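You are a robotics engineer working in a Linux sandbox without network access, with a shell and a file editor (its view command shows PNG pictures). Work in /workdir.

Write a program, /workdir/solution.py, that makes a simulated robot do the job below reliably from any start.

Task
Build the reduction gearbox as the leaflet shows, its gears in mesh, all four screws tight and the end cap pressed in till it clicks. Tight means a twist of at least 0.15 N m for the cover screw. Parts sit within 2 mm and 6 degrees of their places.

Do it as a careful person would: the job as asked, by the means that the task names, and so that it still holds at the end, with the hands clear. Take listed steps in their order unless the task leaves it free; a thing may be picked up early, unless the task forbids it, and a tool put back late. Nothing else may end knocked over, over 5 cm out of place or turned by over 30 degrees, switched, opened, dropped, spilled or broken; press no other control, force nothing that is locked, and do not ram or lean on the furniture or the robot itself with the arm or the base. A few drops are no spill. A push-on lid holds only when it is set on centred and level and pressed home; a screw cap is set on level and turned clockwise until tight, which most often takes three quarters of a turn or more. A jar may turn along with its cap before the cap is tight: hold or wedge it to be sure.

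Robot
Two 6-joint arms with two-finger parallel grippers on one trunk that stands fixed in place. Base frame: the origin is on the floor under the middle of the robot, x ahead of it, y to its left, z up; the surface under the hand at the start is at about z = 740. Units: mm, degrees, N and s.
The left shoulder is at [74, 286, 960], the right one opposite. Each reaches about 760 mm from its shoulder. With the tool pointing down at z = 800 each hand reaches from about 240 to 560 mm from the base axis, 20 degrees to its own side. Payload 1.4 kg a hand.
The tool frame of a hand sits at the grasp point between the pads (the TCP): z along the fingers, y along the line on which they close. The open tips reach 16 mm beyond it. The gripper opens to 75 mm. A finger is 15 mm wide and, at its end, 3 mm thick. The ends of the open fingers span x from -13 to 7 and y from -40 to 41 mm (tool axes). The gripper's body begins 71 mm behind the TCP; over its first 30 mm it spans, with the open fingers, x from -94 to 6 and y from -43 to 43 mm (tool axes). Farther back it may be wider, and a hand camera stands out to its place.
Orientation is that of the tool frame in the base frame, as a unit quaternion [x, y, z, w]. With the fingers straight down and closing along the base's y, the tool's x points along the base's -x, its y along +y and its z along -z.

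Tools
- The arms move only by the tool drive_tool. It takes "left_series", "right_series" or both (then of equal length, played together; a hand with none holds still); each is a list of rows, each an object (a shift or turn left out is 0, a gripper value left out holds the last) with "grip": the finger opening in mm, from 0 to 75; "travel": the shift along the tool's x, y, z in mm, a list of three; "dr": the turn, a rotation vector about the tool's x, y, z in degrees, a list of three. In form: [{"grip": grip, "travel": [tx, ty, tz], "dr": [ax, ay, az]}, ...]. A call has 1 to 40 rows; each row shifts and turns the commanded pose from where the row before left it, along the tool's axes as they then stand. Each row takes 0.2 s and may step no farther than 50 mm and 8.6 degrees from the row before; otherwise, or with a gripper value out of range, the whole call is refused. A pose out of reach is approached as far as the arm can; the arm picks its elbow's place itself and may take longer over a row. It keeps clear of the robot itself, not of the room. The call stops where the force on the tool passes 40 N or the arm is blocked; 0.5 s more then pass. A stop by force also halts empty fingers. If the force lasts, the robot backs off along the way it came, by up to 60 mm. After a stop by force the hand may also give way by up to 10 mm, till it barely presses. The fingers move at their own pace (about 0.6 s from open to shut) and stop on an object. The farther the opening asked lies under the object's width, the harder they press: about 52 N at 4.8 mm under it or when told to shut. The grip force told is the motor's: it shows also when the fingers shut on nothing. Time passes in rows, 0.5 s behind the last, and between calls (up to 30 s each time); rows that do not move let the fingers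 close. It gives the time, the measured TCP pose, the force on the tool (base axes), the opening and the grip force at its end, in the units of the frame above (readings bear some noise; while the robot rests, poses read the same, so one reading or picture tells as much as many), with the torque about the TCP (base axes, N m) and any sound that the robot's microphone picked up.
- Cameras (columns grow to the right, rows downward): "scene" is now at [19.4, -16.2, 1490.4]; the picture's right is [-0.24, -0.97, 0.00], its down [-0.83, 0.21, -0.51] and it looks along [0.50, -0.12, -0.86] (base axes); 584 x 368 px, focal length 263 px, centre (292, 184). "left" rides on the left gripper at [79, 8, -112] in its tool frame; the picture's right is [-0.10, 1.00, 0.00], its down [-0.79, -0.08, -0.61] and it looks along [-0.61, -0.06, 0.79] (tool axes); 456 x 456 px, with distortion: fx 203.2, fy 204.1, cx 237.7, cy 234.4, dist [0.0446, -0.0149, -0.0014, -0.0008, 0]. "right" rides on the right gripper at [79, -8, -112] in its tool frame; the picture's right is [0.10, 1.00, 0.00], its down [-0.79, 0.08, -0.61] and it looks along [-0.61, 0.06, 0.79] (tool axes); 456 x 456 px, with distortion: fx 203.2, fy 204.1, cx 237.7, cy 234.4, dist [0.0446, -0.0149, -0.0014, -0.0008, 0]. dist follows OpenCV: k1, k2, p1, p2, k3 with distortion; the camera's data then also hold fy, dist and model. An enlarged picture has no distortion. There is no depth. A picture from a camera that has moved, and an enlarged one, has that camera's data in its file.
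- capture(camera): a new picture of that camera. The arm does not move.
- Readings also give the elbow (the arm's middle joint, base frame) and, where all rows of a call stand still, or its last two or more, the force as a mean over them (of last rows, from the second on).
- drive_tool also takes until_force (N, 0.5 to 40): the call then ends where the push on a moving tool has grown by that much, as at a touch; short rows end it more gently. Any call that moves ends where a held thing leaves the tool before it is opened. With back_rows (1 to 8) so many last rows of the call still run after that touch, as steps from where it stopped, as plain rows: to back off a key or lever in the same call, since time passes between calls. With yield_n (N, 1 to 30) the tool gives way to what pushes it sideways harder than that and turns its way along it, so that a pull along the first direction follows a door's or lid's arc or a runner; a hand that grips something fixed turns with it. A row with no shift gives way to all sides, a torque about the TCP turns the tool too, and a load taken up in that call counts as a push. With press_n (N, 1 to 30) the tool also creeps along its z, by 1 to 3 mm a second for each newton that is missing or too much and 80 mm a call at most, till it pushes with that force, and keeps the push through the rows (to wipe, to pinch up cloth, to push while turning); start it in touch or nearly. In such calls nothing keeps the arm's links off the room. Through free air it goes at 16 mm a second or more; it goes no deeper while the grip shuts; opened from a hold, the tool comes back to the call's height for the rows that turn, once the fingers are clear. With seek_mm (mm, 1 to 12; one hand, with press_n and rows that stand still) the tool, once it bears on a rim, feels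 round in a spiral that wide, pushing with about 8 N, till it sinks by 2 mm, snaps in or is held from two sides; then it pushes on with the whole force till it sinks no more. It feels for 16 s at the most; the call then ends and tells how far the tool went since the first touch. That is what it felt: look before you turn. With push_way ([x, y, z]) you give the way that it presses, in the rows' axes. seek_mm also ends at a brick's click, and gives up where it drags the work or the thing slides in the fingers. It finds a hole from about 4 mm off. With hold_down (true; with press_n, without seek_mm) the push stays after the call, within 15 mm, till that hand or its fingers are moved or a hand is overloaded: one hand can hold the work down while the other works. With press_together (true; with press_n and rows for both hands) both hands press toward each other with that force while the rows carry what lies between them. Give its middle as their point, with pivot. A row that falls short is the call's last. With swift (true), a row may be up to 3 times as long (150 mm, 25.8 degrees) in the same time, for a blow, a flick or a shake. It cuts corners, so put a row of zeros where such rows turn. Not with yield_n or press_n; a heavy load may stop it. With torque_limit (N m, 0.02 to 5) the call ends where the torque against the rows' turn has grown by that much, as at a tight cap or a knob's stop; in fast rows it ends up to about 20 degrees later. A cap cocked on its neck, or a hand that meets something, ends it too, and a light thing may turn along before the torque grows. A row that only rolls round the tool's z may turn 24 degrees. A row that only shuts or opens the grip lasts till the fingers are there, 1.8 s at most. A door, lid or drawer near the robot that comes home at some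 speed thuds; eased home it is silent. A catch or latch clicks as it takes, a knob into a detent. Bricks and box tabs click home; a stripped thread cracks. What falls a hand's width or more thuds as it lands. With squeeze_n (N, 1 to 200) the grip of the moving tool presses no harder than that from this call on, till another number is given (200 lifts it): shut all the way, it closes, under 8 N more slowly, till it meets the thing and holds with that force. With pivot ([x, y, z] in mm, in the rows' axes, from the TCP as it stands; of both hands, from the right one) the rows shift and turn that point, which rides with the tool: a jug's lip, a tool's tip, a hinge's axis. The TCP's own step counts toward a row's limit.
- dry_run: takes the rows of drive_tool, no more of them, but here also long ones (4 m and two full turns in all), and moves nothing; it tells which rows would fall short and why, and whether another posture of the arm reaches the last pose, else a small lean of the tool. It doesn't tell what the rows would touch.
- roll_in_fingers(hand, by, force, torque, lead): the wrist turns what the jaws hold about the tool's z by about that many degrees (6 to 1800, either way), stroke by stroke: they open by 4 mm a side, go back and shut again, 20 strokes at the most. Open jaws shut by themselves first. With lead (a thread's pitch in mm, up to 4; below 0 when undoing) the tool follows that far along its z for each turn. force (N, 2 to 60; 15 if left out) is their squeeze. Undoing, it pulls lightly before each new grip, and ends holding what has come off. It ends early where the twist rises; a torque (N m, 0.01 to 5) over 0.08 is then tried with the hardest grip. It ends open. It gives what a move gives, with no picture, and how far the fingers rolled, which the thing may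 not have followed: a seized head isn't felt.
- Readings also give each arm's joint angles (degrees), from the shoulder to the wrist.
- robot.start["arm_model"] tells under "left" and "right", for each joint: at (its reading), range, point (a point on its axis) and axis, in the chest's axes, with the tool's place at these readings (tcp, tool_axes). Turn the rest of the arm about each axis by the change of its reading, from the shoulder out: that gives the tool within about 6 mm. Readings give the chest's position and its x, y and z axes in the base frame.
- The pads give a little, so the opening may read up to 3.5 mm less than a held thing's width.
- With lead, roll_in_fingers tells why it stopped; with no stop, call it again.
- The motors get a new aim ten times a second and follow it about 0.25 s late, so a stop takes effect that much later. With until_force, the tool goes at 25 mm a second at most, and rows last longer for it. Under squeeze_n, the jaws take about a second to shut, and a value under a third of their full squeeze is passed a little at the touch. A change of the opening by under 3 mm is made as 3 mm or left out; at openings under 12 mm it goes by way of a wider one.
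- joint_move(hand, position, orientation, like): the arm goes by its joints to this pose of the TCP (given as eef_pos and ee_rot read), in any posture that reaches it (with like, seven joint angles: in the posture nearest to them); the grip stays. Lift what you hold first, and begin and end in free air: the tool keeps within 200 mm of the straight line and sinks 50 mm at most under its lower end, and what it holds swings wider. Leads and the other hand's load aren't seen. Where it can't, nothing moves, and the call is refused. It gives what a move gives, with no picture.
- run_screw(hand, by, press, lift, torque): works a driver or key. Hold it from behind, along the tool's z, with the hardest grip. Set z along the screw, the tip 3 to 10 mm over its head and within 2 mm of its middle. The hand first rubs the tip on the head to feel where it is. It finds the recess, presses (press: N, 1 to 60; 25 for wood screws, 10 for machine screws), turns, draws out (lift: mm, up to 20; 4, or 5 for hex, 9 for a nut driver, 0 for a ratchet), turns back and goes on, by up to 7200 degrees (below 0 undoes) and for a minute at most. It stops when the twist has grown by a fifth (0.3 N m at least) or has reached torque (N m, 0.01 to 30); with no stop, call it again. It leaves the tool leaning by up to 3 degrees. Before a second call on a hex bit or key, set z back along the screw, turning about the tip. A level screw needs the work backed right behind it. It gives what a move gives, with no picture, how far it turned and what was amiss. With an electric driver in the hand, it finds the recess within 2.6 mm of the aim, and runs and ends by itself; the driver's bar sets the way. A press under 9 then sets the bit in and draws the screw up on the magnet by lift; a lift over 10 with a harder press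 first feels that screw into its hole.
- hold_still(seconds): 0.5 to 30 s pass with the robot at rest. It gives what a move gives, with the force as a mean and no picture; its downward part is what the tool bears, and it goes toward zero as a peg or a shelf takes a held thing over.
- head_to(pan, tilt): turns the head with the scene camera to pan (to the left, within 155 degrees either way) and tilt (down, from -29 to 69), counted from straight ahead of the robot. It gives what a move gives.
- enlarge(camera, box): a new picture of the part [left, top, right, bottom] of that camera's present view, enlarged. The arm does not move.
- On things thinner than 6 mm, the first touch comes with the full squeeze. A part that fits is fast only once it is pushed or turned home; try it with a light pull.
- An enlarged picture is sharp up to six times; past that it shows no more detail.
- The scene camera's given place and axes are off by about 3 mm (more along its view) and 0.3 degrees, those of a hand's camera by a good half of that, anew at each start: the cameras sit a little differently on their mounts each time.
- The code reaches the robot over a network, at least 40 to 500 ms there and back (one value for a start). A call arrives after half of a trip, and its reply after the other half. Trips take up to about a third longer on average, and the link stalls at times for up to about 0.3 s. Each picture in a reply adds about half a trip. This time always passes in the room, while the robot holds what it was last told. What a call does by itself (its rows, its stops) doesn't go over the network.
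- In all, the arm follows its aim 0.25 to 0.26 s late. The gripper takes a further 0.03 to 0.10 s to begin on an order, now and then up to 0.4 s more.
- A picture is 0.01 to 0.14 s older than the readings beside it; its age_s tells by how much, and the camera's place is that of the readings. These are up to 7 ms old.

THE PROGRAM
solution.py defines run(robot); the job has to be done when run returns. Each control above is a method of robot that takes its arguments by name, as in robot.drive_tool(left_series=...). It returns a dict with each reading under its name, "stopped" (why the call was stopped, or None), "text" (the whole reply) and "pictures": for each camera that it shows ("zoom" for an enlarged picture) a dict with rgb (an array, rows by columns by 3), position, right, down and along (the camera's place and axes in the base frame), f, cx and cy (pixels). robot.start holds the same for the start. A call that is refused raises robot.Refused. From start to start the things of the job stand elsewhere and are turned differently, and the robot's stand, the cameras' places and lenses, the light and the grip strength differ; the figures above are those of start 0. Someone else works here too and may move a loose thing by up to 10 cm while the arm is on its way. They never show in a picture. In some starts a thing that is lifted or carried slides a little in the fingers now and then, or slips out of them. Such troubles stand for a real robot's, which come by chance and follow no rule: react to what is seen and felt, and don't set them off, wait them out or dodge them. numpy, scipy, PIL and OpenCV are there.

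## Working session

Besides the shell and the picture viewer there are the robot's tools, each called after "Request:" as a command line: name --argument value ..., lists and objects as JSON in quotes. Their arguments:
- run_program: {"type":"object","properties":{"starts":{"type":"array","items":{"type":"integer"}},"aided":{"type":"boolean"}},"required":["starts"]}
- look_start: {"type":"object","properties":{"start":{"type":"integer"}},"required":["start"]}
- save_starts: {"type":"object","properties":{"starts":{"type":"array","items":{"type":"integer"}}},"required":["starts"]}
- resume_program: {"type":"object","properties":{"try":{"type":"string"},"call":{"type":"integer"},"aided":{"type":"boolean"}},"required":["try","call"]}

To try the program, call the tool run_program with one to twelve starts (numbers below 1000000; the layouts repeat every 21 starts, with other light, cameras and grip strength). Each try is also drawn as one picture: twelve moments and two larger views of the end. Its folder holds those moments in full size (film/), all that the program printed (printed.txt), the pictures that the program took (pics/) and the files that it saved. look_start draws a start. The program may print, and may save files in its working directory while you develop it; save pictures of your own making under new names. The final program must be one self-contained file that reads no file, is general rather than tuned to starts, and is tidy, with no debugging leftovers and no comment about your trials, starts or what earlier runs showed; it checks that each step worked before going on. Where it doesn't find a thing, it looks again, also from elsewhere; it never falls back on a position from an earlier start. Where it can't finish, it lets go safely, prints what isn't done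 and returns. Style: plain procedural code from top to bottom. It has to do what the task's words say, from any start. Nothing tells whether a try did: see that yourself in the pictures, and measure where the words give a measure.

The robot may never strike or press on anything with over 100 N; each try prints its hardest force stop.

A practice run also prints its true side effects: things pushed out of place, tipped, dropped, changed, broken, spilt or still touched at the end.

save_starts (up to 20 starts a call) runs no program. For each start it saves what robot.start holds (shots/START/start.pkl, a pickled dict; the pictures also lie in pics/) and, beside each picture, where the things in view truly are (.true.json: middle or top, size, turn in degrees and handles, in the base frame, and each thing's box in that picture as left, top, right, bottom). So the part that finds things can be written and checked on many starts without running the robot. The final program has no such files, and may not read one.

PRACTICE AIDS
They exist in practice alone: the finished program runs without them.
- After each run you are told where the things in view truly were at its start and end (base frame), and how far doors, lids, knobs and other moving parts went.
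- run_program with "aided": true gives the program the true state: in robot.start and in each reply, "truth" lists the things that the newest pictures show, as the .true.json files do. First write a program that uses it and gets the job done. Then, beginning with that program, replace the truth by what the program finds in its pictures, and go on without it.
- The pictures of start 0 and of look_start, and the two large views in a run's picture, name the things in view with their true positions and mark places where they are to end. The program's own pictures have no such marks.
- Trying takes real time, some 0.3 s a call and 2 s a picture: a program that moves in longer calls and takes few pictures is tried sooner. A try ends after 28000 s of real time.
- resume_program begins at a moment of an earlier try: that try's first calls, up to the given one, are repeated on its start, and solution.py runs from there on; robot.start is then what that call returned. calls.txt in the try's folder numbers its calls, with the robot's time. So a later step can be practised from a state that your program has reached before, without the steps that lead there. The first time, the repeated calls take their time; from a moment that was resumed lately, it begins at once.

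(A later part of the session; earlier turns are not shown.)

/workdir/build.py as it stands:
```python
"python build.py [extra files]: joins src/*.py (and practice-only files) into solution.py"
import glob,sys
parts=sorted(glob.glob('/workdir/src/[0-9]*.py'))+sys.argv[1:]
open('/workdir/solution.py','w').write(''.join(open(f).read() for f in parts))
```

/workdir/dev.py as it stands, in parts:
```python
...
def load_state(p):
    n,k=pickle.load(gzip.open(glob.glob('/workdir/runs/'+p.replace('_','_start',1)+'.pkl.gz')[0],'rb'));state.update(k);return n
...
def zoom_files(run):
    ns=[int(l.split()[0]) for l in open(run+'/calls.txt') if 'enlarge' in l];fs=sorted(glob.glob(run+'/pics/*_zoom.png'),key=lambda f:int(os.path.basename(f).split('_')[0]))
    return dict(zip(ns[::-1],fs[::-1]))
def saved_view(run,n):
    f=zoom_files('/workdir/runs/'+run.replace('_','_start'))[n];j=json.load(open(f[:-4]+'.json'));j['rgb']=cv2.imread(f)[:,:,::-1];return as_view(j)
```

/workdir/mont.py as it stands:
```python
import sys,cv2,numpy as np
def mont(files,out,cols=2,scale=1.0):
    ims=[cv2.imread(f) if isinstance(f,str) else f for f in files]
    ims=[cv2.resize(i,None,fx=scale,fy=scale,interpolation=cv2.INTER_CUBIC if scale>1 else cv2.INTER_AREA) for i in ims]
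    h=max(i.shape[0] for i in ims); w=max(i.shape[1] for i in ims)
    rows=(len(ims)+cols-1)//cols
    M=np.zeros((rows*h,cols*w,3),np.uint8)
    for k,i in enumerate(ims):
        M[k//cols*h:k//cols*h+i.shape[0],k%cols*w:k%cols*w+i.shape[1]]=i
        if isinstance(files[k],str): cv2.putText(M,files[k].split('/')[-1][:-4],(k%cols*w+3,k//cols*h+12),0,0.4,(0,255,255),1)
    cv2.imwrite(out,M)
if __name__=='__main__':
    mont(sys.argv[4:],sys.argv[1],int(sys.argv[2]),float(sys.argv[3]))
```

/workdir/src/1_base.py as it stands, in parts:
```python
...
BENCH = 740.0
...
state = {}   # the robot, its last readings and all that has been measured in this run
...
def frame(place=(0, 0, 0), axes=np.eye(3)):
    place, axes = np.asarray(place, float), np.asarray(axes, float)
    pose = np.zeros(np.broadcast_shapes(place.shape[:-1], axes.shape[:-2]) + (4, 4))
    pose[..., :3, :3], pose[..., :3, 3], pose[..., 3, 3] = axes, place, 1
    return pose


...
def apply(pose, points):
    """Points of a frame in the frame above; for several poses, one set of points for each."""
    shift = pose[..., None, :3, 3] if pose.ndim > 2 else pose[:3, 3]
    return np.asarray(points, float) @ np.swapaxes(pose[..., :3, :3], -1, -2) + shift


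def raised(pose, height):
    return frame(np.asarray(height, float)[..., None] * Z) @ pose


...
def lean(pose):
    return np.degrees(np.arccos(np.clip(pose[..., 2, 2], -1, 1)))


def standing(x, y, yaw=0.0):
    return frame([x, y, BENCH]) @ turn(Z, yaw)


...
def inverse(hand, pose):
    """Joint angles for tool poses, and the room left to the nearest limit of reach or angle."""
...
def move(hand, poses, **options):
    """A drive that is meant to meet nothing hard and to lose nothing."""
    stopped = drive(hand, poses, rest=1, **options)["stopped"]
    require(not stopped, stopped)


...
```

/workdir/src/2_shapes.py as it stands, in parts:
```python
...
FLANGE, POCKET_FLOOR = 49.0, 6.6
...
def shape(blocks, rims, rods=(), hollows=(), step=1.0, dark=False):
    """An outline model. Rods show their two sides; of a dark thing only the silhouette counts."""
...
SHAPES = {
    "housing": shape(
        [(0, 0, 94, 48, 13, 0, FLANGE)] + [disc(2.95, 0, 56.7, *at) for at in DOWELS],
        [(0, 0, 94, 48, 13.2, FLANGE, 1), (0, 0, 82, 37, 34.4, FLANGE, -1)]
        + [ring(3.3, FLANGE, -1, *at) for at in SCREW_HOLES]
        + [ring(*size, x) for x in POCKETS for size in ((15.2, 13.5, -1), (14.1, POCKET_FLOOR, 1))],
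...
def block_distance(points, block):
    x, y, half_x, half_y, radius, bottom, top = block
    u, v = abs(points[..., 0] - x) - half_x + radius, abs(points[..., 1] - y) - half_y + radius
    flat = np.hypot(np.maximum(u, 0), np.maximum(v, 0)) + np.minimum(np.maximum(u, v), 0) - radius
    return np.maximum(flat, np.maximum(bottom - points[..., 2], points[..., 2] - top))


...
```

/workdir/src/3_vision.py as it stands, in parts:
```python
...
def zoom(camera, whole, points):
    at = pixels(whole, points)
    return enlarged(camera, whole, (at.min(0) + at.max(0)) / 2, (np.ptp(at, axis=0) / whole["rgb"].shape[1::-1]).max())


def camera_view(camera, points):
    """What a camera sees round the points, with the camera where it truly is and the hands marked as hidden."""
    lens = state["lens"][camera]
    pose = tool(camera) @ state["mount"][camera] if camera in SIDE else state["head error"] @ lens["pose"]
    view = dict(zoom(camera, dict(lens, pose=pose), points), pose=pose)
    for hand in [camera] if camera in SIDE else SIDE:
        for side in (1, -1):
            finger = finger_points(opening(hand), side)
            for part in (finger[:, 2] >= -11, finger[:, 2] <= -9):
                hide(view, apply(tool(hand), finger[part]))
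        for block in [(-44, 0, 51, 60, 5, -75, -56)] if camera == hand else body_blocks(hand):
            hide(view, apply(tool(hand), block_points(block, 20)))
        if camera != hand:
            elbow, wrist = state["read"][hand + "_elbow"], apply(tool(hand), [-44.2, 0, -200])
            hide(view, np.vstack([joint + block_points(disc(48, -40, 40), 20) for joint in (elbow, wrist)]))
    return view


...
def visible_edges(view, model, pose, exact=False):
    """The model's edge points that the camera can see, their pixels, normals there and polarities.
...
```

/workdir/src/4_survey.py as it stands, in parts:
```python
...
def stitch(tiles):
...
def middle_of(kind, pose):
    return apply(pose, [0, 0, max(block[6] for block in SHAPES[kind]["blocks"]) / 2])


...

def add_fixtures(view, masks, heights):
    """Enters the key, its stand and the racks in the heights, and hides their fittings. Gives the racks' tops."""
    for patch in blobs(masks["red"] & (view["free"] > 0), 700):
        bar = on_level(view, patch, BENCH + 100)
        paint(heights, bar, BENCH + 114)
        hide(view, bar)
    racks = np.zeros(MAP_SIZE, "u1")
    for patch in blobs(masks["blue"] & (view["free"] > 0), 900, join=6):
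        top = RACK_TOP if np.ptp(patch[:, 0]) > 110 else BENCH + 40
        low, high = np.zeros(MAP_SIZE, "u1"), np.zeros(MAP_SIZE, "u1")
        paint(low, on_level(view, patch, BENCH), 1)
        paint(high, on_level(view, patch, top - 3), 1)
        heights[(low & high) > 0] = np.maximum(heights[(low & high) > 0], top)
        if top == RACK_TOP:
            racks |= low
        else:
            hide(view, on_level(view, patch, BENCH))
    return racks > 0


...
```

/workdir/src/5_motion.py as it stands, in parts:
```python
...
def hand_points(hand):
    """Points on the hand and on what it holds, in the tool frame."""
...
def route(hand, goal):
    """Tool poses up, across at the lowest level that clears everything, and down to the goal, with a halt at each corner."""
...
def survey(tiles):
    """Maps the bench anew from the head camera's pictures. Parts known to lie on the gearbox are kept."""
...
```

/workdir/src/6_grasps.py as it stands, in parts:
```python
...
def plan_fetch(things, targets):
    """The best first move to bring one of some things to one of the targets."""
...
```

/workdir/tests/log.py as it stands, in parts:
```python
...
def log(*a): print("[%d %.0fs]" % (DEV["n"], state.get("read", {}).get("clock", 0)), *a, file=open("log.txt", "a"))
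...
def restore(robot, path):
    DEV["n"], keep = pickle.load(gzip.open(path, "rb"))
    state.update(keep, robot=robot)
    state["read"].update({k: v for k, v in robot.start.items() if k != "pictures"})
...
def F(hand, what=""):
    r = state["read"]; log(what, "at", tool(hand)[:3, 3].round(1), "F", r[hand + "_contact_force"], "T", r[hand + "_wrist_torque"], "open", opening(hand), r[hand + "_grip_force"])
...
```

View /workdir/v/a.png

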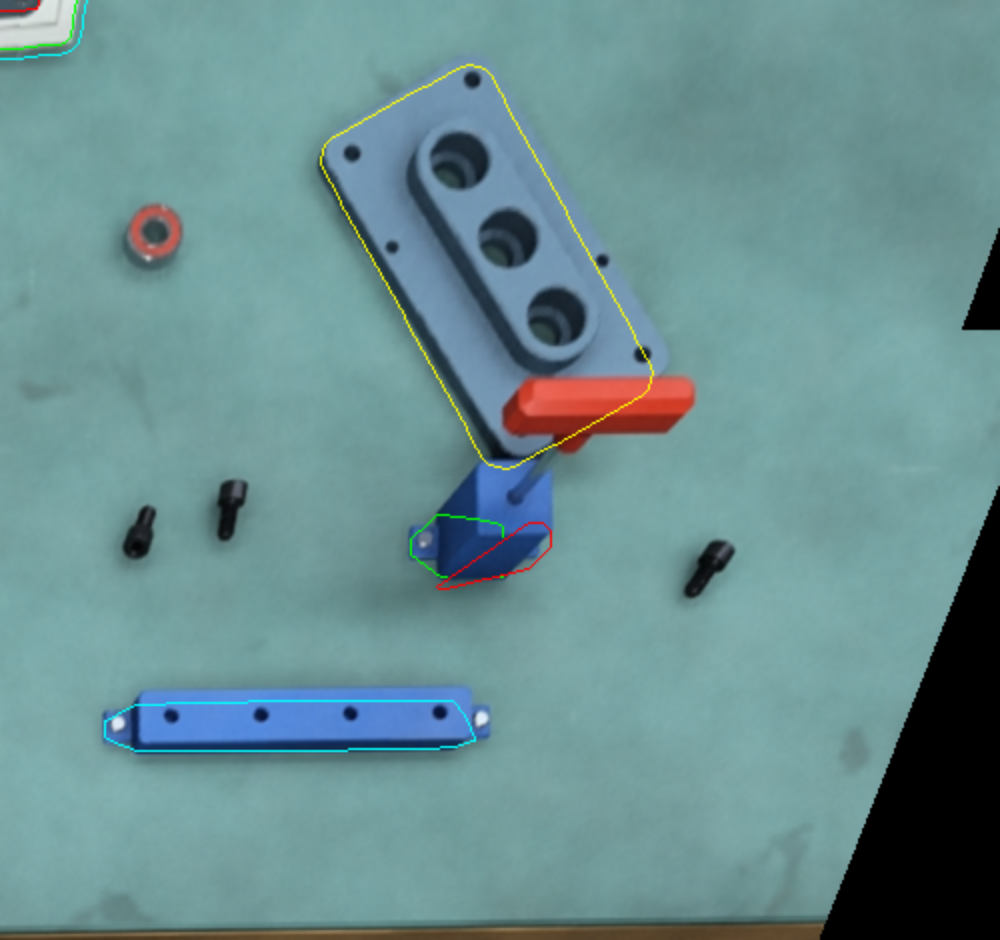

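View /workdir/v/b.png

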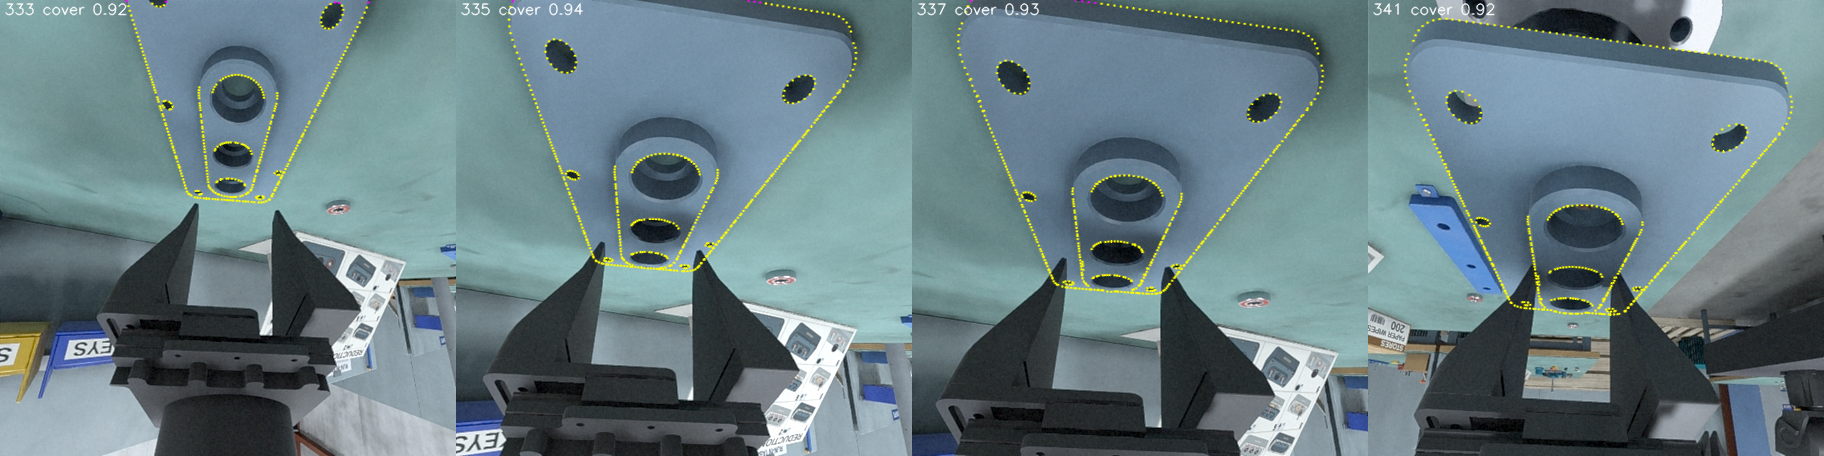

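```bash
cd /workdir && grep -n "^34[01] \|^339 " runs/034_start114/calls.txt | cut -c1-300; cat > t55.py <<'E'
from dev import *
load_state('034_114/step8')
state['built']=state['built'][:-1]
cover={'kind':'cover','pose':standing(637,-443,29)}
state['things'].append(cover)
plan=plan_fetch([cover],[state['housing']['pose']@frame(Z*FLANGE)])
hand=plan['hand'];print(plan['cost'],hand)
T=cover['pose']@plan['grasp']
import builtins
tool=lambda h:T
state['read'][hand+'_opening']=41.5
state['held'][hand]=(cover,plan['grasp'])
path=np.array(route(hand,raised(plan['target']@plan['grasp'],50)))
print(path[:,:3,3][[0,1,5,-2,-1]])
pts=hand_points(hand)
P=apply(path[:-1],pts)
d=block_distance(P,(490,-440,9,36,2,832,854))
i,j=np.unravel_index(d.argmin(),d.shape);print(d.min(),i,pts[j],P[i,j],d.min(1))
E
python t55.py
```

```text
339:339 701.8 s drive_tool
340:340 706.8 s drive_tool
341:341 707.1 s enlarge
2.109309699461271 rightTraceback (most recent call last):
  File "/workdir/t55.py", line 14, in <module>
    print(path[:,:3,3][[0,1,5,-2,-1]])
          ~~~~~~~~~~~~^^^^^^^^^^^^^^^
IndexError: index 5 is out of bounds for axis 0 with size 5
```

```bash
cd /workdir && sed -i 's/^tool=lambda h:T/import dev;dev.tool=lambda h:T/' t55.py && python t55.py
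```

```text
2.109309699461271 right
[[ 631.93 -445.81  870.  ]
 [ 631.93 -445.81  870.  ]
 [ 624.28 -283.86  871.1 ]
 [ 476.44  -19.56  870.  ]
 [ 476.44  -19.56  863.91]]
25.526347296628273 2 [ 100.    0. -102.] [ 516.58 -484.53  879.53] [ 32.02  32.02  25.53  26.06  26.5   32.92  49.38  59.94  85.9  112.8  140.2  167.6  194.77 221.54 221.54]
```

```bash
cd /workdir && ls runs/034_start114/film; python - <<'E'
import cv2,glob
f=sorted(glob.glob('runs/034_start114/film/*'))
im=cv2.imread(f[6]);print(im.shape)
h,w=im.shape[:2]
cv2.imwrite('v/a.png',cv2.resize(im[int(.1*h):int(.75*h),int(.55*w):],None,fx=4,fy=4,interpolation=cv2.INTER_CUBIC))
E
python show.py 034_114 342 344 c2; cp v/a.png v/b.png;  python - <<'E'
import cv2,glob
f=sorted(glob.glob('runs/034_start114/film/*'))
im=cv2.imread(f[6]);print(im.shape)
h,w=im.shape[:2]
cv2.imwrite('v/a.png',cv2.resize(im[int(.1*h):int(.75*h),int(.55*w):],None,fx=4,fy=4,interpolation=cv2.INTER_CUBIC))
E
```

```text
00_0s.png
01_41s.png
02_122s.png
03_187s.png
04_328s.png
05_449s.png
06_694s.png
07_954s.png
08_1181s.png
09_1382s.png
10_1705s.png
11_1967s.png
(400, 640, 3)
(400, 640, 3)
```

View /workdir/v/a.png

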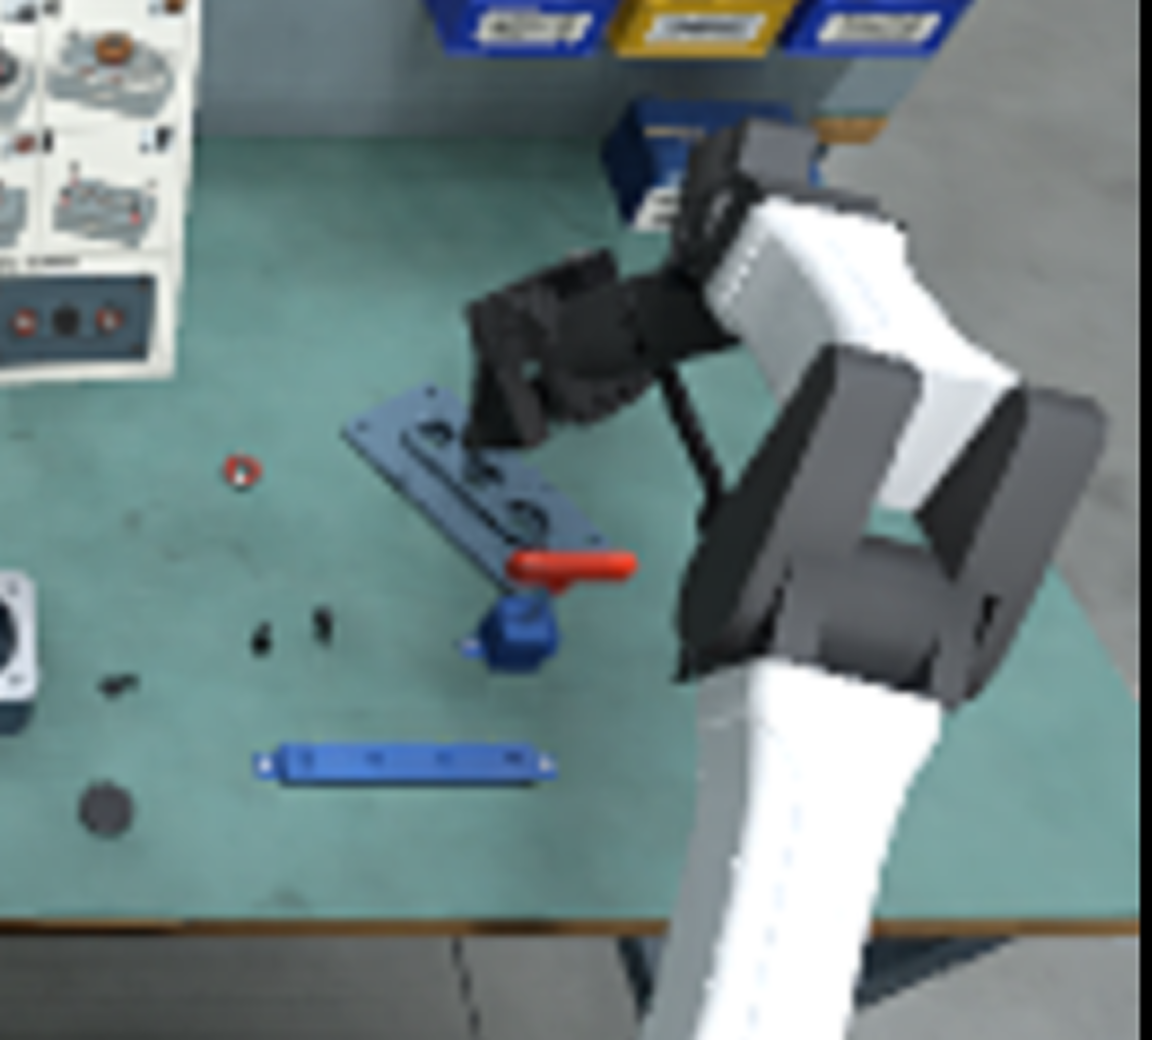

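```bash
cd /workdir && cat tests/log.py | cut -c1-220; ls tests
```

```text
# ======== practice-only logging
import pickle, time, os, traceback, gzip
np.set_printoptions(suppress=True, precision=2, linewidth=200)
DEV = {"n": 0, "fits": [], "looks": [], "step": -1, "resume": None, "until": 99, "troubles": 0}
def log(*a): print("[%d %.0fs]" % (DEV["n"], state.get("read", {}).get("clock", 0)), *a, file=open("log.txt", "a"))
def wrap(f):
    old = globals()[f.__name__[1:]]
    globals()[f.__name__[1:]] = lambda *a, **k: f(old, *a, **k)
def _trouble(self, *a):
    DEV["troubles"] += 1
    log("TROUBLE", *a, "<", [fr.name for fr in traceback.extract_stack()[:-1] if fr.name[0] not in "_<" and "solution" in fr.filename][::-1][:6])
    Exception.__init__(self, *a)
Trouble.__init__ = _trouble
@wrap
def _call(old, control, **k):
    DEV["n"] += 1
    r = old(control, **k)
    if r.get("heard"): log("HEARD", r["heard"])
    if r.get("stopped"): log("STOP", r["stopped"][:90])
    return r
@wrap
def _enlarged(old, *a):
    v = old(*a); v["n"] = DEV["n"]; return v
@wrap
def _fit(old, view, model, pose, *a, **k):
    r = old(view, model, pose, *a, **k)
    if "n" in view:
        kind = [n for n, m in SHAPES.items() if m is model]
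        DEV["fits"].append((view["n"], kind[0] if kind else list(state["built"]) if "parts" in model else model, view["pose"], view["f"], view["centre"], r[0], r[1], pose, np.packbits(view["free"] > 0.5) if not DEV["fits
    return r
def save(name):
    keep = {k: v for k, v in state.items() if k != "robot"}
    keep["read"] = {k: v for k, v in state["read"].items() if k != "pictures"}
    keep["lens"] = {k: dict(v, rgb=np.zeros(v["rgb"].shape[:2] + (0,)), free=None) for k, v in state["lens"].items()}
    pickle.dump((DEV["n"], keep), gzip.open("%s.pkl.gz" % name, "wb", compresslevel=1))
def restore(robot, path):
    DEV["n"], keep = pickle.load(gzip.open(path, "rb"))
    state.update(keep, robot=robot)
    state["read"].update({k: v for k, v in robot.start.items() if k != "pictures"})
def dump(): pickle.dump(DEV["fits"], open("fits.pkl", "wb")); pickle.dump(DEV["looks"], open("looks.pkl", "wb"))
@wrap
def _wake(old, robot):
    if DEV["resume"]: restore(robot, "/workdir/runs/%s/step%d.pkl.gz" % DEV["resume"])
    else: old(robot)
@wrap
def _persist(old, step, *a):
    DEV["step"] += 1
    if DEV["resume"] and DEV["step"] < DEV["resume"][1]: return None
    if DEV["step"] > DEV["until"]: return "enough"
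    save("step%d" % DEV["step"]); log("==== STEP", DEV["step"], *a[:1])
    try: return old(step, *a)
    finally: dump()
def _noisy(name):
    old = globals()[name]
    def f(*a):
        try: return old(*a)
        except Trouble: raise
        except Exception: log("Traceback", traceback.format_exc()); raise
    globals()[name] = f
for _n in ("prepare", "install", "survey"): _noisy(_n)
def guarded(f):
    def run(robot):
        try: f(robot)
        except Exception: log(traceback.format_exc()); print(traceback.format_exc()[-300:])
        finally: dump(); log("END built", len(state["built"]), "troubles", DEV["troubles"])
    return run
run = guarded(run)
def F(hand, what=""):
    r = state["read"]; log(what, "at", tool(hand)[:3, 3].round(1), "F", r[hand + "_contact_force"], "T", r[hand + "_wrist_torque"], "open", opening(hand), r[hand + "_grip_force"])
def rel(pose, H=None):
    H = state["housing"]["pose"] if H is None else H
    p = inv(H) @ pose
    return "%s lean %.1f" % (p[:3, 3].round(2), lean(p))
def snap(hand, size=1.0):
    c = tool(hand) @ state["mount"][hand]; w = dict(state["lens"][hand], pose=c)
    enlarged(hand, w, pixels(w, apply(tool(hand), [0, 0, 16])), size); log(" snap")
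@wrap
def _look(old, hand, model, poses, *a, **k):
    r = old(hand, model, poses, *a, **k); DEV["looks"].append((DEV["n"], poses, a[:2]))
    log("   look", hand[0], ([n for n, m in SHAPES.items() if m is model] + ["gearbox"])[0], "q %.2f" % DEV["q"], None if r is None else untwist(inv(poses[0]) @ r).round(1))
    return r
@wrap
def _sink(old, hand, seen, heights, back):
    for h in heights:
        ok = old(hand, seen, [h], back); log("  sink", h, "ok" if ok else "BLOCKED", rel(holding(hand)[1], seen), state["read"][hand + "_contact_force"])
        if not ok: return False
    return True
@wrap
def _align(old, hand, seat, height, *a, **k):
    r = old(hand, seat, height, *a, **k); log("  aligned", height, rel(holding(hand)[1], r)); return r
@wrap
def _plan_carry(old, thing, *a, **k):
    t = time.process_time(); p = old(thing, *a, **k)
    log(" plan", thing["kind"], thing["pose"][:3, 3].round(), "lean %.0f" % lean(thing["pose"]), p["hand"], "cost %.2f" % p["cost"], "final" if p["final"] else "stage %s lean %.0f" % (p["target"][:3, 3].round(), lean(p["
        "w", p["width"], "gap", p["gap"], "tilts %.0f %.0f" % tuple(np.degrees(np.arcsin(-(q @ p["grasp"])[2, 0])) for q in (thing["pose"], p["target"])), "%.1fs" % (time.process_time() - t))
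    return p
@wrap
def _plan_slide(old, thing, *a):
    t = time.process_time(); p = old(thing, *a)
    if np.isfinite(p["cost"]): log(" SLIDE plan", thing["kind"], p["hand"], "%.1f" % p["cost"], p["path"][0][:2, 3].round(), "->", p["path"][-1][:2, 3].round(), "yaw %.0f -> %.0f" % tuple(heading(p["path"][k][:3, 0]) for
    else: log(" SLIDE plan none")
    return p
@wrap
def _pick(old, plan):
    log(" PICK", plan["thing"]["kind"], plan["hand"])
    if not old(plan): return log("  REPLAN")
    log("  picked", opening(plan["hand"]), state["read"][plan["hand"] + "_grip_force"], untwist(inv(plan["grasp"]) @ state["held"][plan["hand"]][1]).round(1))
    return True
@wrap
def _plan_snatch(old, thing, maps):
    p = old(thing, maps); log(" SNATCH", thing["pose"][:3, 3].round(), "cost %.2f" % p["cost"], *((p["hand"], p["width"], untwist(turn(Y, 78) @ p["grasp"]).round(), p["target"][:2, 3].round()) if "hand" in p else ())); r
@wrap
def _straining(old, hand, pose, load):
    log("   strain", load.round(1), "at", tool(hand)[:3, 3].round(1), "aim-here", (pose - tool(hand))[:3, 3].round(1), untwist(pose @ inv(tool(hand)))[5].round(1), "F", state["read"][hand + "_contact_force"], "open", ope
    return old(hand, pose, load)
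@wrap
def _survey(old, tiles):
    t = time.process_time(); old(tiles)
    log(" SURVEY %.0fs" % (time.process_time() - t), "yaw %.1f" % heading(state["housing"]["pose"][:3, 0]), " ".join("%s%s%s" % (t["kind"][:3], middle_of(t["kind"], t["pose"])[:2].round().astype(int), "L%.0f" % lean(t["p
@wrap
def _scan(old, kind):
    log(" SCAN", kind); old(kind); log(" scanned", [t["pose"][:3, 3].round() for t in loose(kind)])
@wrap
def _solve_offsets(old, s):
    r = old(s); log("   offsets", s[-1][0], state["offsets"][s[-1][0]].round(1), "misses", r[1].round(1)); return r
@wrap
def _inspect(old, hand, thing):
    r = old(hand, thing); log("  INSPECT", thing["kind"], rel(thing["pose"])); return r
@wrap
def _plan_strokes(old, foot, maps):
    r = old(foot, maps); log("  strokes", r[0], "tilt %.0f" % (180 - lean(r[1])), "range", 10 * len(r[2]) - 10); return r
@wrap
def _set_down(old, hand, target, *a):
    log(" SET DOWN", target[:3, 3].round(), "lean %.0f" % lean(target)); old(hand, target, *a)
@wrap
def _drive(old, hand, poses, *a, **k):
    if len(poses) == 25 and state["held"][hand]: log("   WIGGLE from", (tool(hand) - poses[-1])[:3, 3].round(1))
    r = old(hand, poses, *a, **k)
    if "torque_limit" in k: log("   stroke", (inv(tool(hand)) @ poses[-1])[:3, 3].round(1), "z %.1f" % poses[-1][2, 3], opening(hand), r[hand + "_wrist_torque"][2])
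    return r
@wrap
def _plan_rake(old, thing, maps):
    p = old(thing, maps); log(" RAKE plan", thing["pose"][:3, 3].round(), "cost %.2f" % p["cost"], *((p["hand"], p["stroke"].round(), "tilt %.0f" % (180 - lean(p["touch"]))) if "hand" in p else ())); return p
@wrap
def _rake(old, plan):
    a = plan["thing"]["pose"]; log(" RAKE", plan["thing"]["kind"]); old(plan); log(" RAKED", (middle_of(plan["thing"]["kind"], plan["thing"]["pose"]) - middle_of(plan["thing"]["kind"], a)).round(1))
@wrap
def _let_go(old, hand, *a):
    log("  let go", opening(hand)); old(hand, *a)
@wrap
def _recognise(old, view, model, *a):
    r = old(view, model, *a); DEV["q"] = r[1]; return r
@wrap
def _search_gearbox(old, kind, seats):
    log(" SCAN gearbox", kind); old(kind, seats); log(" scanned", [(rel(t["pose"])) for t in loose(kind) if on_gearbox(t)])
a.py
b.py
c.py
c0.py
d.py
drill.py
log.py
```

```bash
cd /workdir && cat > tests/e.py <<'E'

def run(robot):
    restore(robot, "/workdir/runs/034_start114/step8.pkl.gz")
    state["built"] = state["built"][:-1]; state["parked"] = {"left"}
    cover = {"kind": "cover", "pose": standing(637, -443, 29)}
    state["things"].append(cover)
    plan = plan_fetch([cover], [state["housing"]["pose"] @ frame(Z * FLANGE)])
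    hand = "right"
    state["held"][hand] = cover, plan["grasp"]
    log("tool", tool(hand), "planned", cover["pose"] @ plan["grasp"], "joints", inverse(hand, tool(hand)))
    path = route(hand, raised(plan["target"] @ plan["grasp"], 50))
    log(np.array(path)[:, :3, 3])
    def shot():
        F(hand); camera_view("scene", np.array([500, -450, 820]) + 130 * np.array([X, -X, Y, -Y]))
    shot()
    start = tool(hand)
    for share in (0.25, 0.5, 0.75, 1):
        move(hand, [frame((path[0] - start)[:3, 3] * share) @ start], step=45); shot()
    for p in path[1:8]:
        move(hand, [p], step=45); shot()
E
python build.py tests/log.py tests/e.py
```

```text
(no output)
```

Request:
resume_program --try "034_start114" --call 339

```text
start 114: the program ran to its end; ended at 722 s after 23 calls; force stops 0; side effects: gb cover is still touched; picture: runs/035_start114/film.png
truly, at the start (base frame, mm): gearbox housing middle [545.0, -88.0, 769.0], turned 89.0 degrees; sealed bearing middle [382.0, -73.0, 744.0], turned 122.0 degrees; sealed bearing middle [642.0, -282.0, 744.0], turned -124.0 degrees; sealed bearing middle [528.0, 218.0, 744.0], turned 93.0 degrees; sealed bearing middle [442.0, 181.0, 744.0], turned -95.0 degrees; sealed bearing middle [641.0, 328.0, 744.0], turned 106.0 degrees; sealed bearing middle [494.0, 75.0, 744.0], turned -123.0 degrees; output shaft middle [387.0, 248.0, 780.0], turned 136.0 degrees; cluster gear shaft middle [666.0, -93.0, 768.0], turned -178.0 degrees; input pinion shaft middle [432.0, 18.0, 780.0], turned -31.0 degrees; gearbox cover middle [663.0, -434.0, 749.0], turned -122.0 degrees; end cap middle [368.0, -154.0, 746.0], turned 103.0 degrees; cover screw middle [457.0, -49.0, 745.0], turned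 -147.0 degrees; cover screw middle [459.0, -173.0, 745.0], turned -120.0 degrees; cover screw middle [496.0, -273.0, 745.0], turned -73.0 degrees; cover screw middle [504.0, -317.0, 745.0], turned 120.0 degrees
truly, at the end (base frame, mm): gearbox housing middle [473.0, -19.0, 769.0], turned 88.0 degrees; sealed bearing middle [472.0, -64.0, 751.0], turned 153.0 degrees; sealed bearing middle [642.0, -282.0, 744.0], turned -124.0 degrees; sealed bearing middle [473.0, -19.0, 751.0], turned -99.0 degrees; sealed bearing middle [641.0, 328.0, 744.0], turned 106.0 degrees; sealed bearing middle [451.0, 503.0, 744.0], turned -64.0 degrees; output shaft middle [474.0, 27.0, 788.0], turned 113.0 degrees; cluster gear shaft middle [473.0, -19.0, 776.0], turned -163.0 degrees; input pinion shaft middle [471.0, -64.0, 788.0], turned -38.0 degrees; gearbox cover middle [579.0, -189.0, 896.0], turned -118.0 degrees; end cap middle [368.0, -154.0, 746.0], turned 103.0 degrees; cover screw middle [471.0, -552.0, 745.0], turned 95.0 degrees; cover screw middle [459.0, -173.0, 745.0], turned -120.0 degrees; cover screw middle [496.0, -273.0, 745.0], turned -73.0 degrees; cover screw middle [504.0, -317.0, 745.0], turned 120.0 degrees; leaflet middle [823.0, -27.0, 873.0], turned -87.0 degrees
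```

```bash
cd /workdir && cat runs/035_start114/log.txt | cut -c1-220; python - <<'E'
from dev import *
fs=sorted(glob.glob('runs/035_start114/pics/*zoom.png'),key=lambda f:int(os.path.basename(f).split('_')[0]))
mont([cv2.imread(f) for f in fs[-12:][:9]],'v/a.png',3,1)
E
```

```text
[356 702s]  plan cover [ 637. -443.  740.] lean 0 right cost 2.11 final w 42 gap 6 tilts 42 42 0.2s
[356 702s] tool [[  -0.7    -0.52    0.49  632.67]
 [  -0.43    0.85    0.29 -448.73]
 [  -0.57   -0.01   -0.82  766.3 ]
 [   0.      0.      0.      1.  ]] planned [[  -0.65   -0.48    0.59  631.93]
 [  -0.36    0.87    0.32 -445.81]
 [  -0.67    0.     -0.74  764.91]
 [   0.      0.      0.      1.  ]] joints (array([-18.81,  73.02,  40.22,  42.53,  64.41, -44.67]), np.float64(13.694261002407131))
[356 702s] [[ 593.73 -435.47  884.31]
 [ 593.73 -435.47  884.31]
 [ 601.63 -394.72  889.95]
 [ 605.68 -353.39  895.35]
 [ 605.83 -311.89  900.49]
 [ 602.1  -270.61  905.34]
 [ 594.54 -229.95  909.9 ]
 [ 583.23 -190.3   914.14]
 [ 568.31 -152.04  918.05]
 [ 549.95 -115.5   921.6 ]
 [ 528.35  -81.04  924.79]
 [ 503.76  -48.97  927.59]
 [ 476.44  -19.56  930.  ]
 [ 476.44  -19.56  930.  ]
 [ 476.44  -19.56  863.91]]
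[356 702s]  at [ 632.7 -448.7  766.3] F [-3.2, 1.5, 1.1] T [-0.13, -0.16, 0.02] open 41.5 53.8
[358 704s]  at [ 615.9 -445.8  787.8] F [4.4, -1.8, -5.5] T [0.01, -0.04, 0.0] open 41.5 54.1
[360 706s]  at [ 612.5 -443.3  824.2] F [1.1, -0.8, -4.7] T [-0.01, 0.03, -0.01] open 41.5 54.0
[362 708s]  at [ 601.5 -439.8  854.7] F [4.5, -1.1, -5.6] T [-0.02, -0.02, 0.01] open 41.5 53.4
[364 709s]  at [ 592.6 -435.   884.7] F [9.2, -3.0, -4.2] T [0.04, 0.11, 0.03] open 41.5 53.7
[366 711s]  at [ 590.  -434.2  879.6] F [6.7, -2.6, -6.1] T [0.06, 0.09, -0.01] open 41.5 53.7
[368 713s]  at [ 606.1 -397.1  895.9] F [-4.1, 2.1, -5.0] T [0.0, 0.02, -0.02] open 41.5 54.0
[370 715s]  at [ 604.7 -354.   894. ] F [-0.5, -0.6, -6.0] T [-0.05, 0.05, 0.0] open 41.5 53.9
[372 716s]  at [ 606.8 -312.9  903.3] F [2.8, -0.8, -4.0] T [-0.02, 0.0, 0.0] open 41.5 54.2
[374 718s]  at [ 601.7 -271.2  905.8] F [-12.0, 2.1, -5.8] T [-0.01, -0.03, -0.01] open 41.5 54.0
[376 720s]  at [ 593.7 -230.3  908.4] F [4.4, -0.4, -4.0] T [-0.04, 0.05, -0.03] open 41.5 53.7
[378 722s]  at [ 583.9 -190.6  914.9] F [4.9, 0.4, -4.5] T [-0.01, 0.0, -0.03] open 41.5 53.6
```

View /workdir/v/a.png

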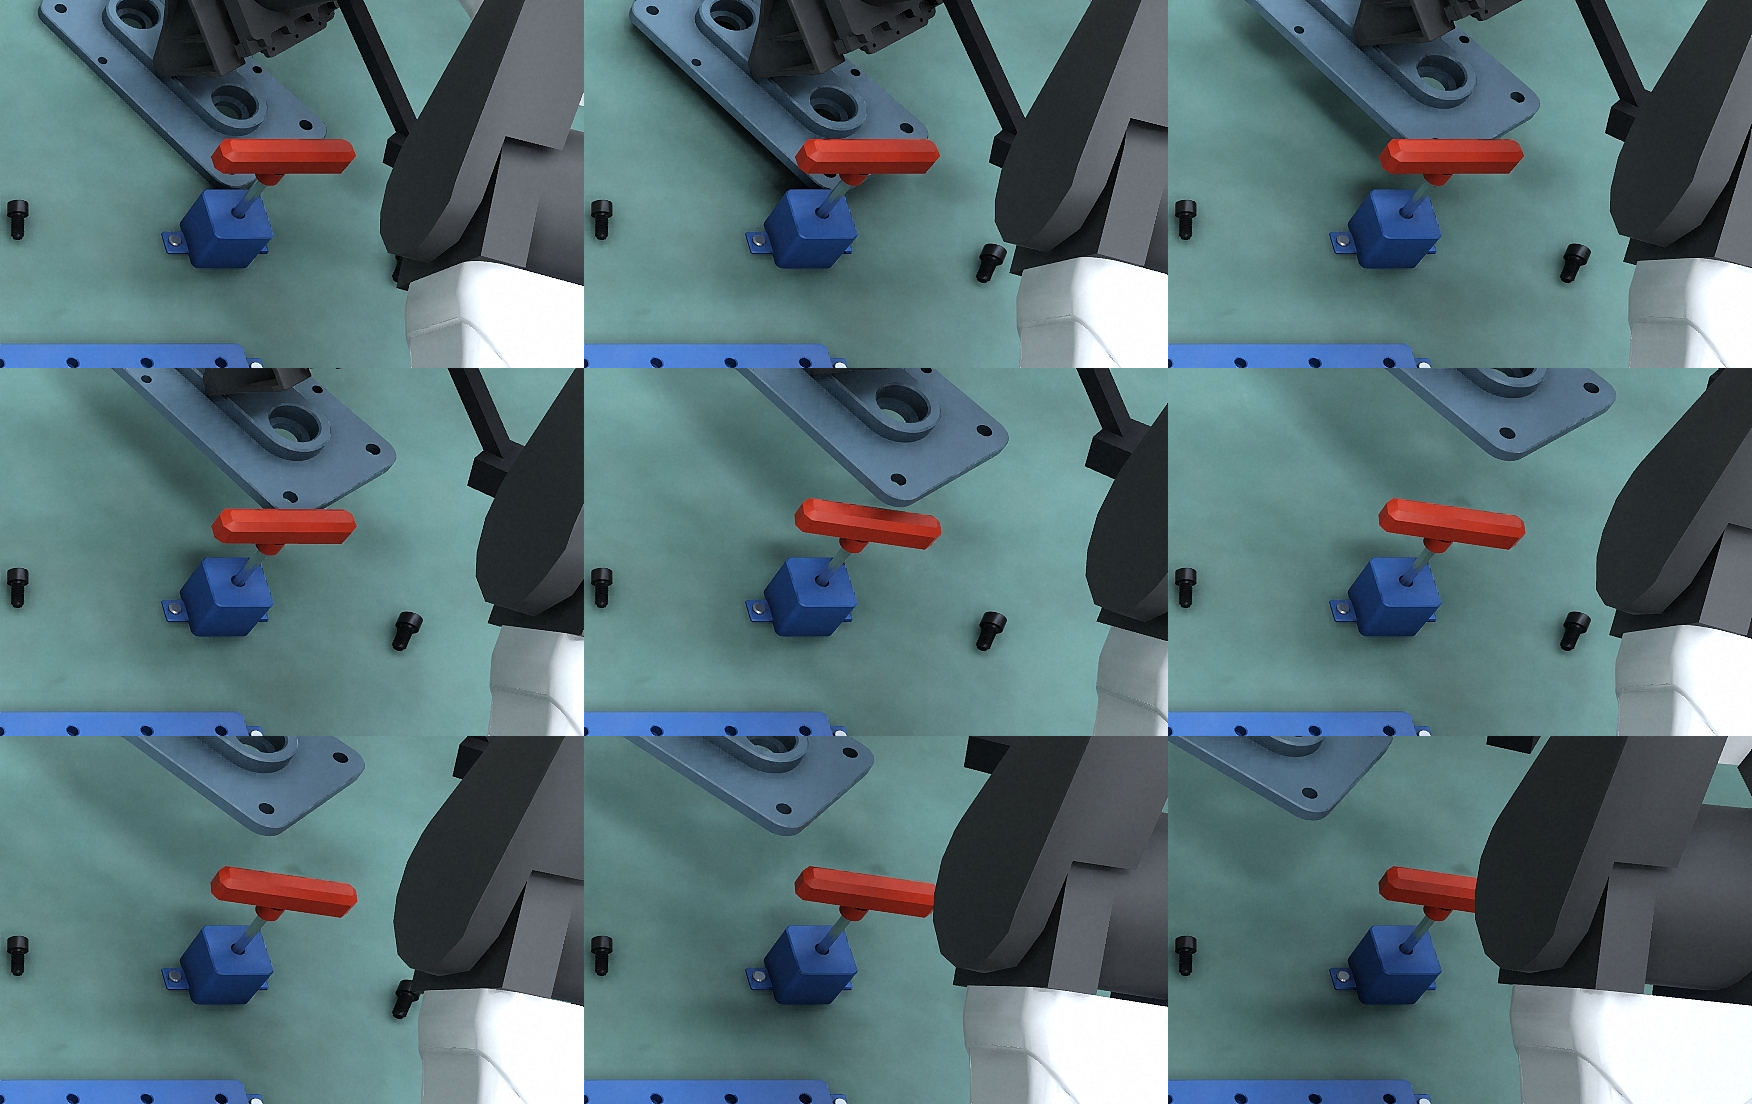

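```bash
cd /workdir && grep -E "SURVEY|SET DOWN" runs/034_start116/log.txt | cut -c1-330 | head -14; cat > t54.py <<'E'
from dev import *
run,step,upto=sys.argv[1],sys.argv[2],int(sys.argv[3])
load_state(run+'/step'+step)
ns=[n for n in sorted(zoom_files('/workdir/runs/'+run.replace('_','_start'))) if n<=upto][-6:]
tiles=[saved_view(run,n) for n in ns]
view=stitch([dict(t,pose=state['head error']@t['pose']) for t in tiles])
im=view['rgb'][:,:,::-1].astype('u1').copy()
survey(tiles)
H=state['fixtures']
for lv,c in ((BENCH+10,(255,255,0)),(BENCH+30,(0,255,0)),(BENCH+100,(0,0,255))):
    cs,_=cv2.findContours((H>lv).astype('u1'),cv2.RETR_LIST,cv2.CHAIN_APPROX_NONE);cv2.drawContours(im,cs,-1,c,1)
cs,_=cv2.findContours(state['mat'].astype('u1'),cv2.RETR_LIST,cv2.CHAIN_APPROX_NONE);cv2.drawContours(im,cs,-1,(255,0,255),1)
for t in state['things']:
    print(t['kind'],middle_of(t['kind'],t['pose']).round(),lean(t['pose']).round())
    _,at,_,_=visible_edges(view,SHAPES[t['kind']],t['pose'])
    for u in at[::2]: cv2.circle(im,tuple(u.round().astype(int)),0,(0,255,255))
cv2.imwrite('v/a.png',im)
E
python t54.py 034_116 5 261; cp v/a.png v/b.png; python show.py 034_116 133-135 238-254 c5 k0.8
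```

```text
[10 11s]  SURVEY 15s yaw 88.6 hou[ 471 -191] cov[ 564 -442] bea[ 602 -114] bea[615 -54] bea[379 -18] bea[310 115] bea[ 340 -218] bea[ 290 -230] clu[349 -99] out[497  29]L18 cap[ 573 -277] pin[512 233] scr[ 343 -374] scr[ 372 -273]L79 scr[ 284 -404]L79 scr[ 602 -171]L79
[20 50s]  SURVEY 11s yaw 88.5 hou[ 486 -191] cov[ 581 -442] bea[636 -53] bea[ 623 -114] bea[397 -17] bea[328 117] bea[ 358 -219] bea[ 307 -230] clu[368 -99] out[516  31]L19 cap[ 593 -278] pin[531 236] scr[ 301 -407]L79 scr[ 390 -275]L79 scr[ 623 -172]L80 scr[ 361 -377]
[31 81s]  SET DOWN [298. -75. 740.] lean 0
[45 104s]  SET DOWN [ 308. -456.  740.] lean 0
[77 155s]  SURVEY 13s yaw 87.8 hou[408 -81] cov[ 581 -442] bea[636 -53] bea[ 623 -114] bea[328 117] bea[ 358 -219] bea[ 307 -230] bea[ 309 -455] out[515  31]L19 cap[ 593 -278] pin[531 236] scr[ 301 -407]L79 scr[ 390 -275]L78 scr[ 623 -172]L80 scr[ 359 -374]
[96 222s]  SURVEY 12s yaw 89.0 hou[405 -75] cov[ 584 -432] bea[ 621 -103] bea[633 -44] bea[320 121] bea[ 356 -214] bea[ 306 -226] bea[ 314 -451] out[510  39]L20 cap[ 594 -268] pin[521 245] scr[ 363 -372] scr[ 304 -403]L79 scr[ 391 -269]L79 scr[ 622 -162]L80
[135 284s]  SET DOWN [ 474. -239.  740.] lean 0
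[148 299s]  SURVEY 12s yaw 89.1 hou[404 -75] cov[ 584 -432] bea[ 621 -103] bea[633 -44] bea[ 475 -238] bea[320 121] bea[ 314 -451] out[510  39]L20 cap[ 594 -268] pin[521 245] scr[ 304 -403]L78 scr[ 391 -269]L79 scr[ 622 -162]L80 scr[ 361 -369]
[261 504s]  SURVEY 11s yaw 89.1 hou[404 -75] cov[ 584 -432] bea[ 621 -103] bea[633 -44] bea[ 314 -451] cap[ 594 -268] pin[521 245] scr[ 304 -403]L78 scr[ 391 -269]L79 scr[ 622 -162]L80 scr[ 363 -372]
[290 582s]  SURVEY 14s yaw 89.1 hou[404 -75] cov[ 584 -432] bea[ 621 -103] bea[633 -44] bea[ 314 -451] cap[ 594 -268] pin[521 245] scr[ 391 -269]L79 scr[ 304 -403]L79 scr[ 622 -162]L80 scr[ 363 -372]
[319 664s]  SURVEY 12s yaw 89.1 hou[404 -75] cov[ 584 -432] bea[ 621 -103] bea[633 -44] bea[ 314 -451] cap[ 594 -268] pin[521 245] scr[ 304 -403]L79 scr[ 391 -269]L79 scr[ 622 -162]L80 scr[ 361 -369]
[348 743s]  SURVEY 14s yaw 89.1 hou[404 -75] cov[ 584 -432] bea[ 621 -103] bea[633 -44] bea[ 314 -451] cap[ 594 -268] pin[521 245] scr[ 304 -403]L78 scr[ 391 -269]L79 scr[ 622 -162]L80 scr[ 361 -369]
[377 824s]  SURVEY 12s yaw 89.1 hou[404 -75] cov[ 584 -432] bea[ 621 -103] bea[633 -44] bea[ 314 -451] cap[ 594 -268] pin[521 245] scr[ 391 -269]L79 scr[ 304 -403]L79 scr[ 622 -162]L80 scr[ 361 -369]
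[406 904s]  SURVEY 14s yaw 89.1 hou[404 -75] cov[ 584 -432] bea[ 621 -103] bea[633 -44] bea[ 314 -451] cap[ 594 -268] pin[521 245] scr[ 391 -269]L79 scr[ 304 -403]L78 scr[ 622 -162]L80 scr[ 363 -372]
housing [404. -75. 768.] 0.0
cover [ 584. -432.  749.] 0.0
bearing [ 621. -103.  744.] 0.0
bearing [633. -44. 744.] 0.0
bearing [ 314. -451.  744.] 0.0
cap [ 594. -268.  746.] 0.0
pinion [521. 245. 780.] 0.0
screw [ 304. -403.  745.] 78.0
screw [ 391. -269.  745.] 79.0
screw [ 622. -162.  745.] 80.0
screw [ 363. -372.  756.] 0.0
```

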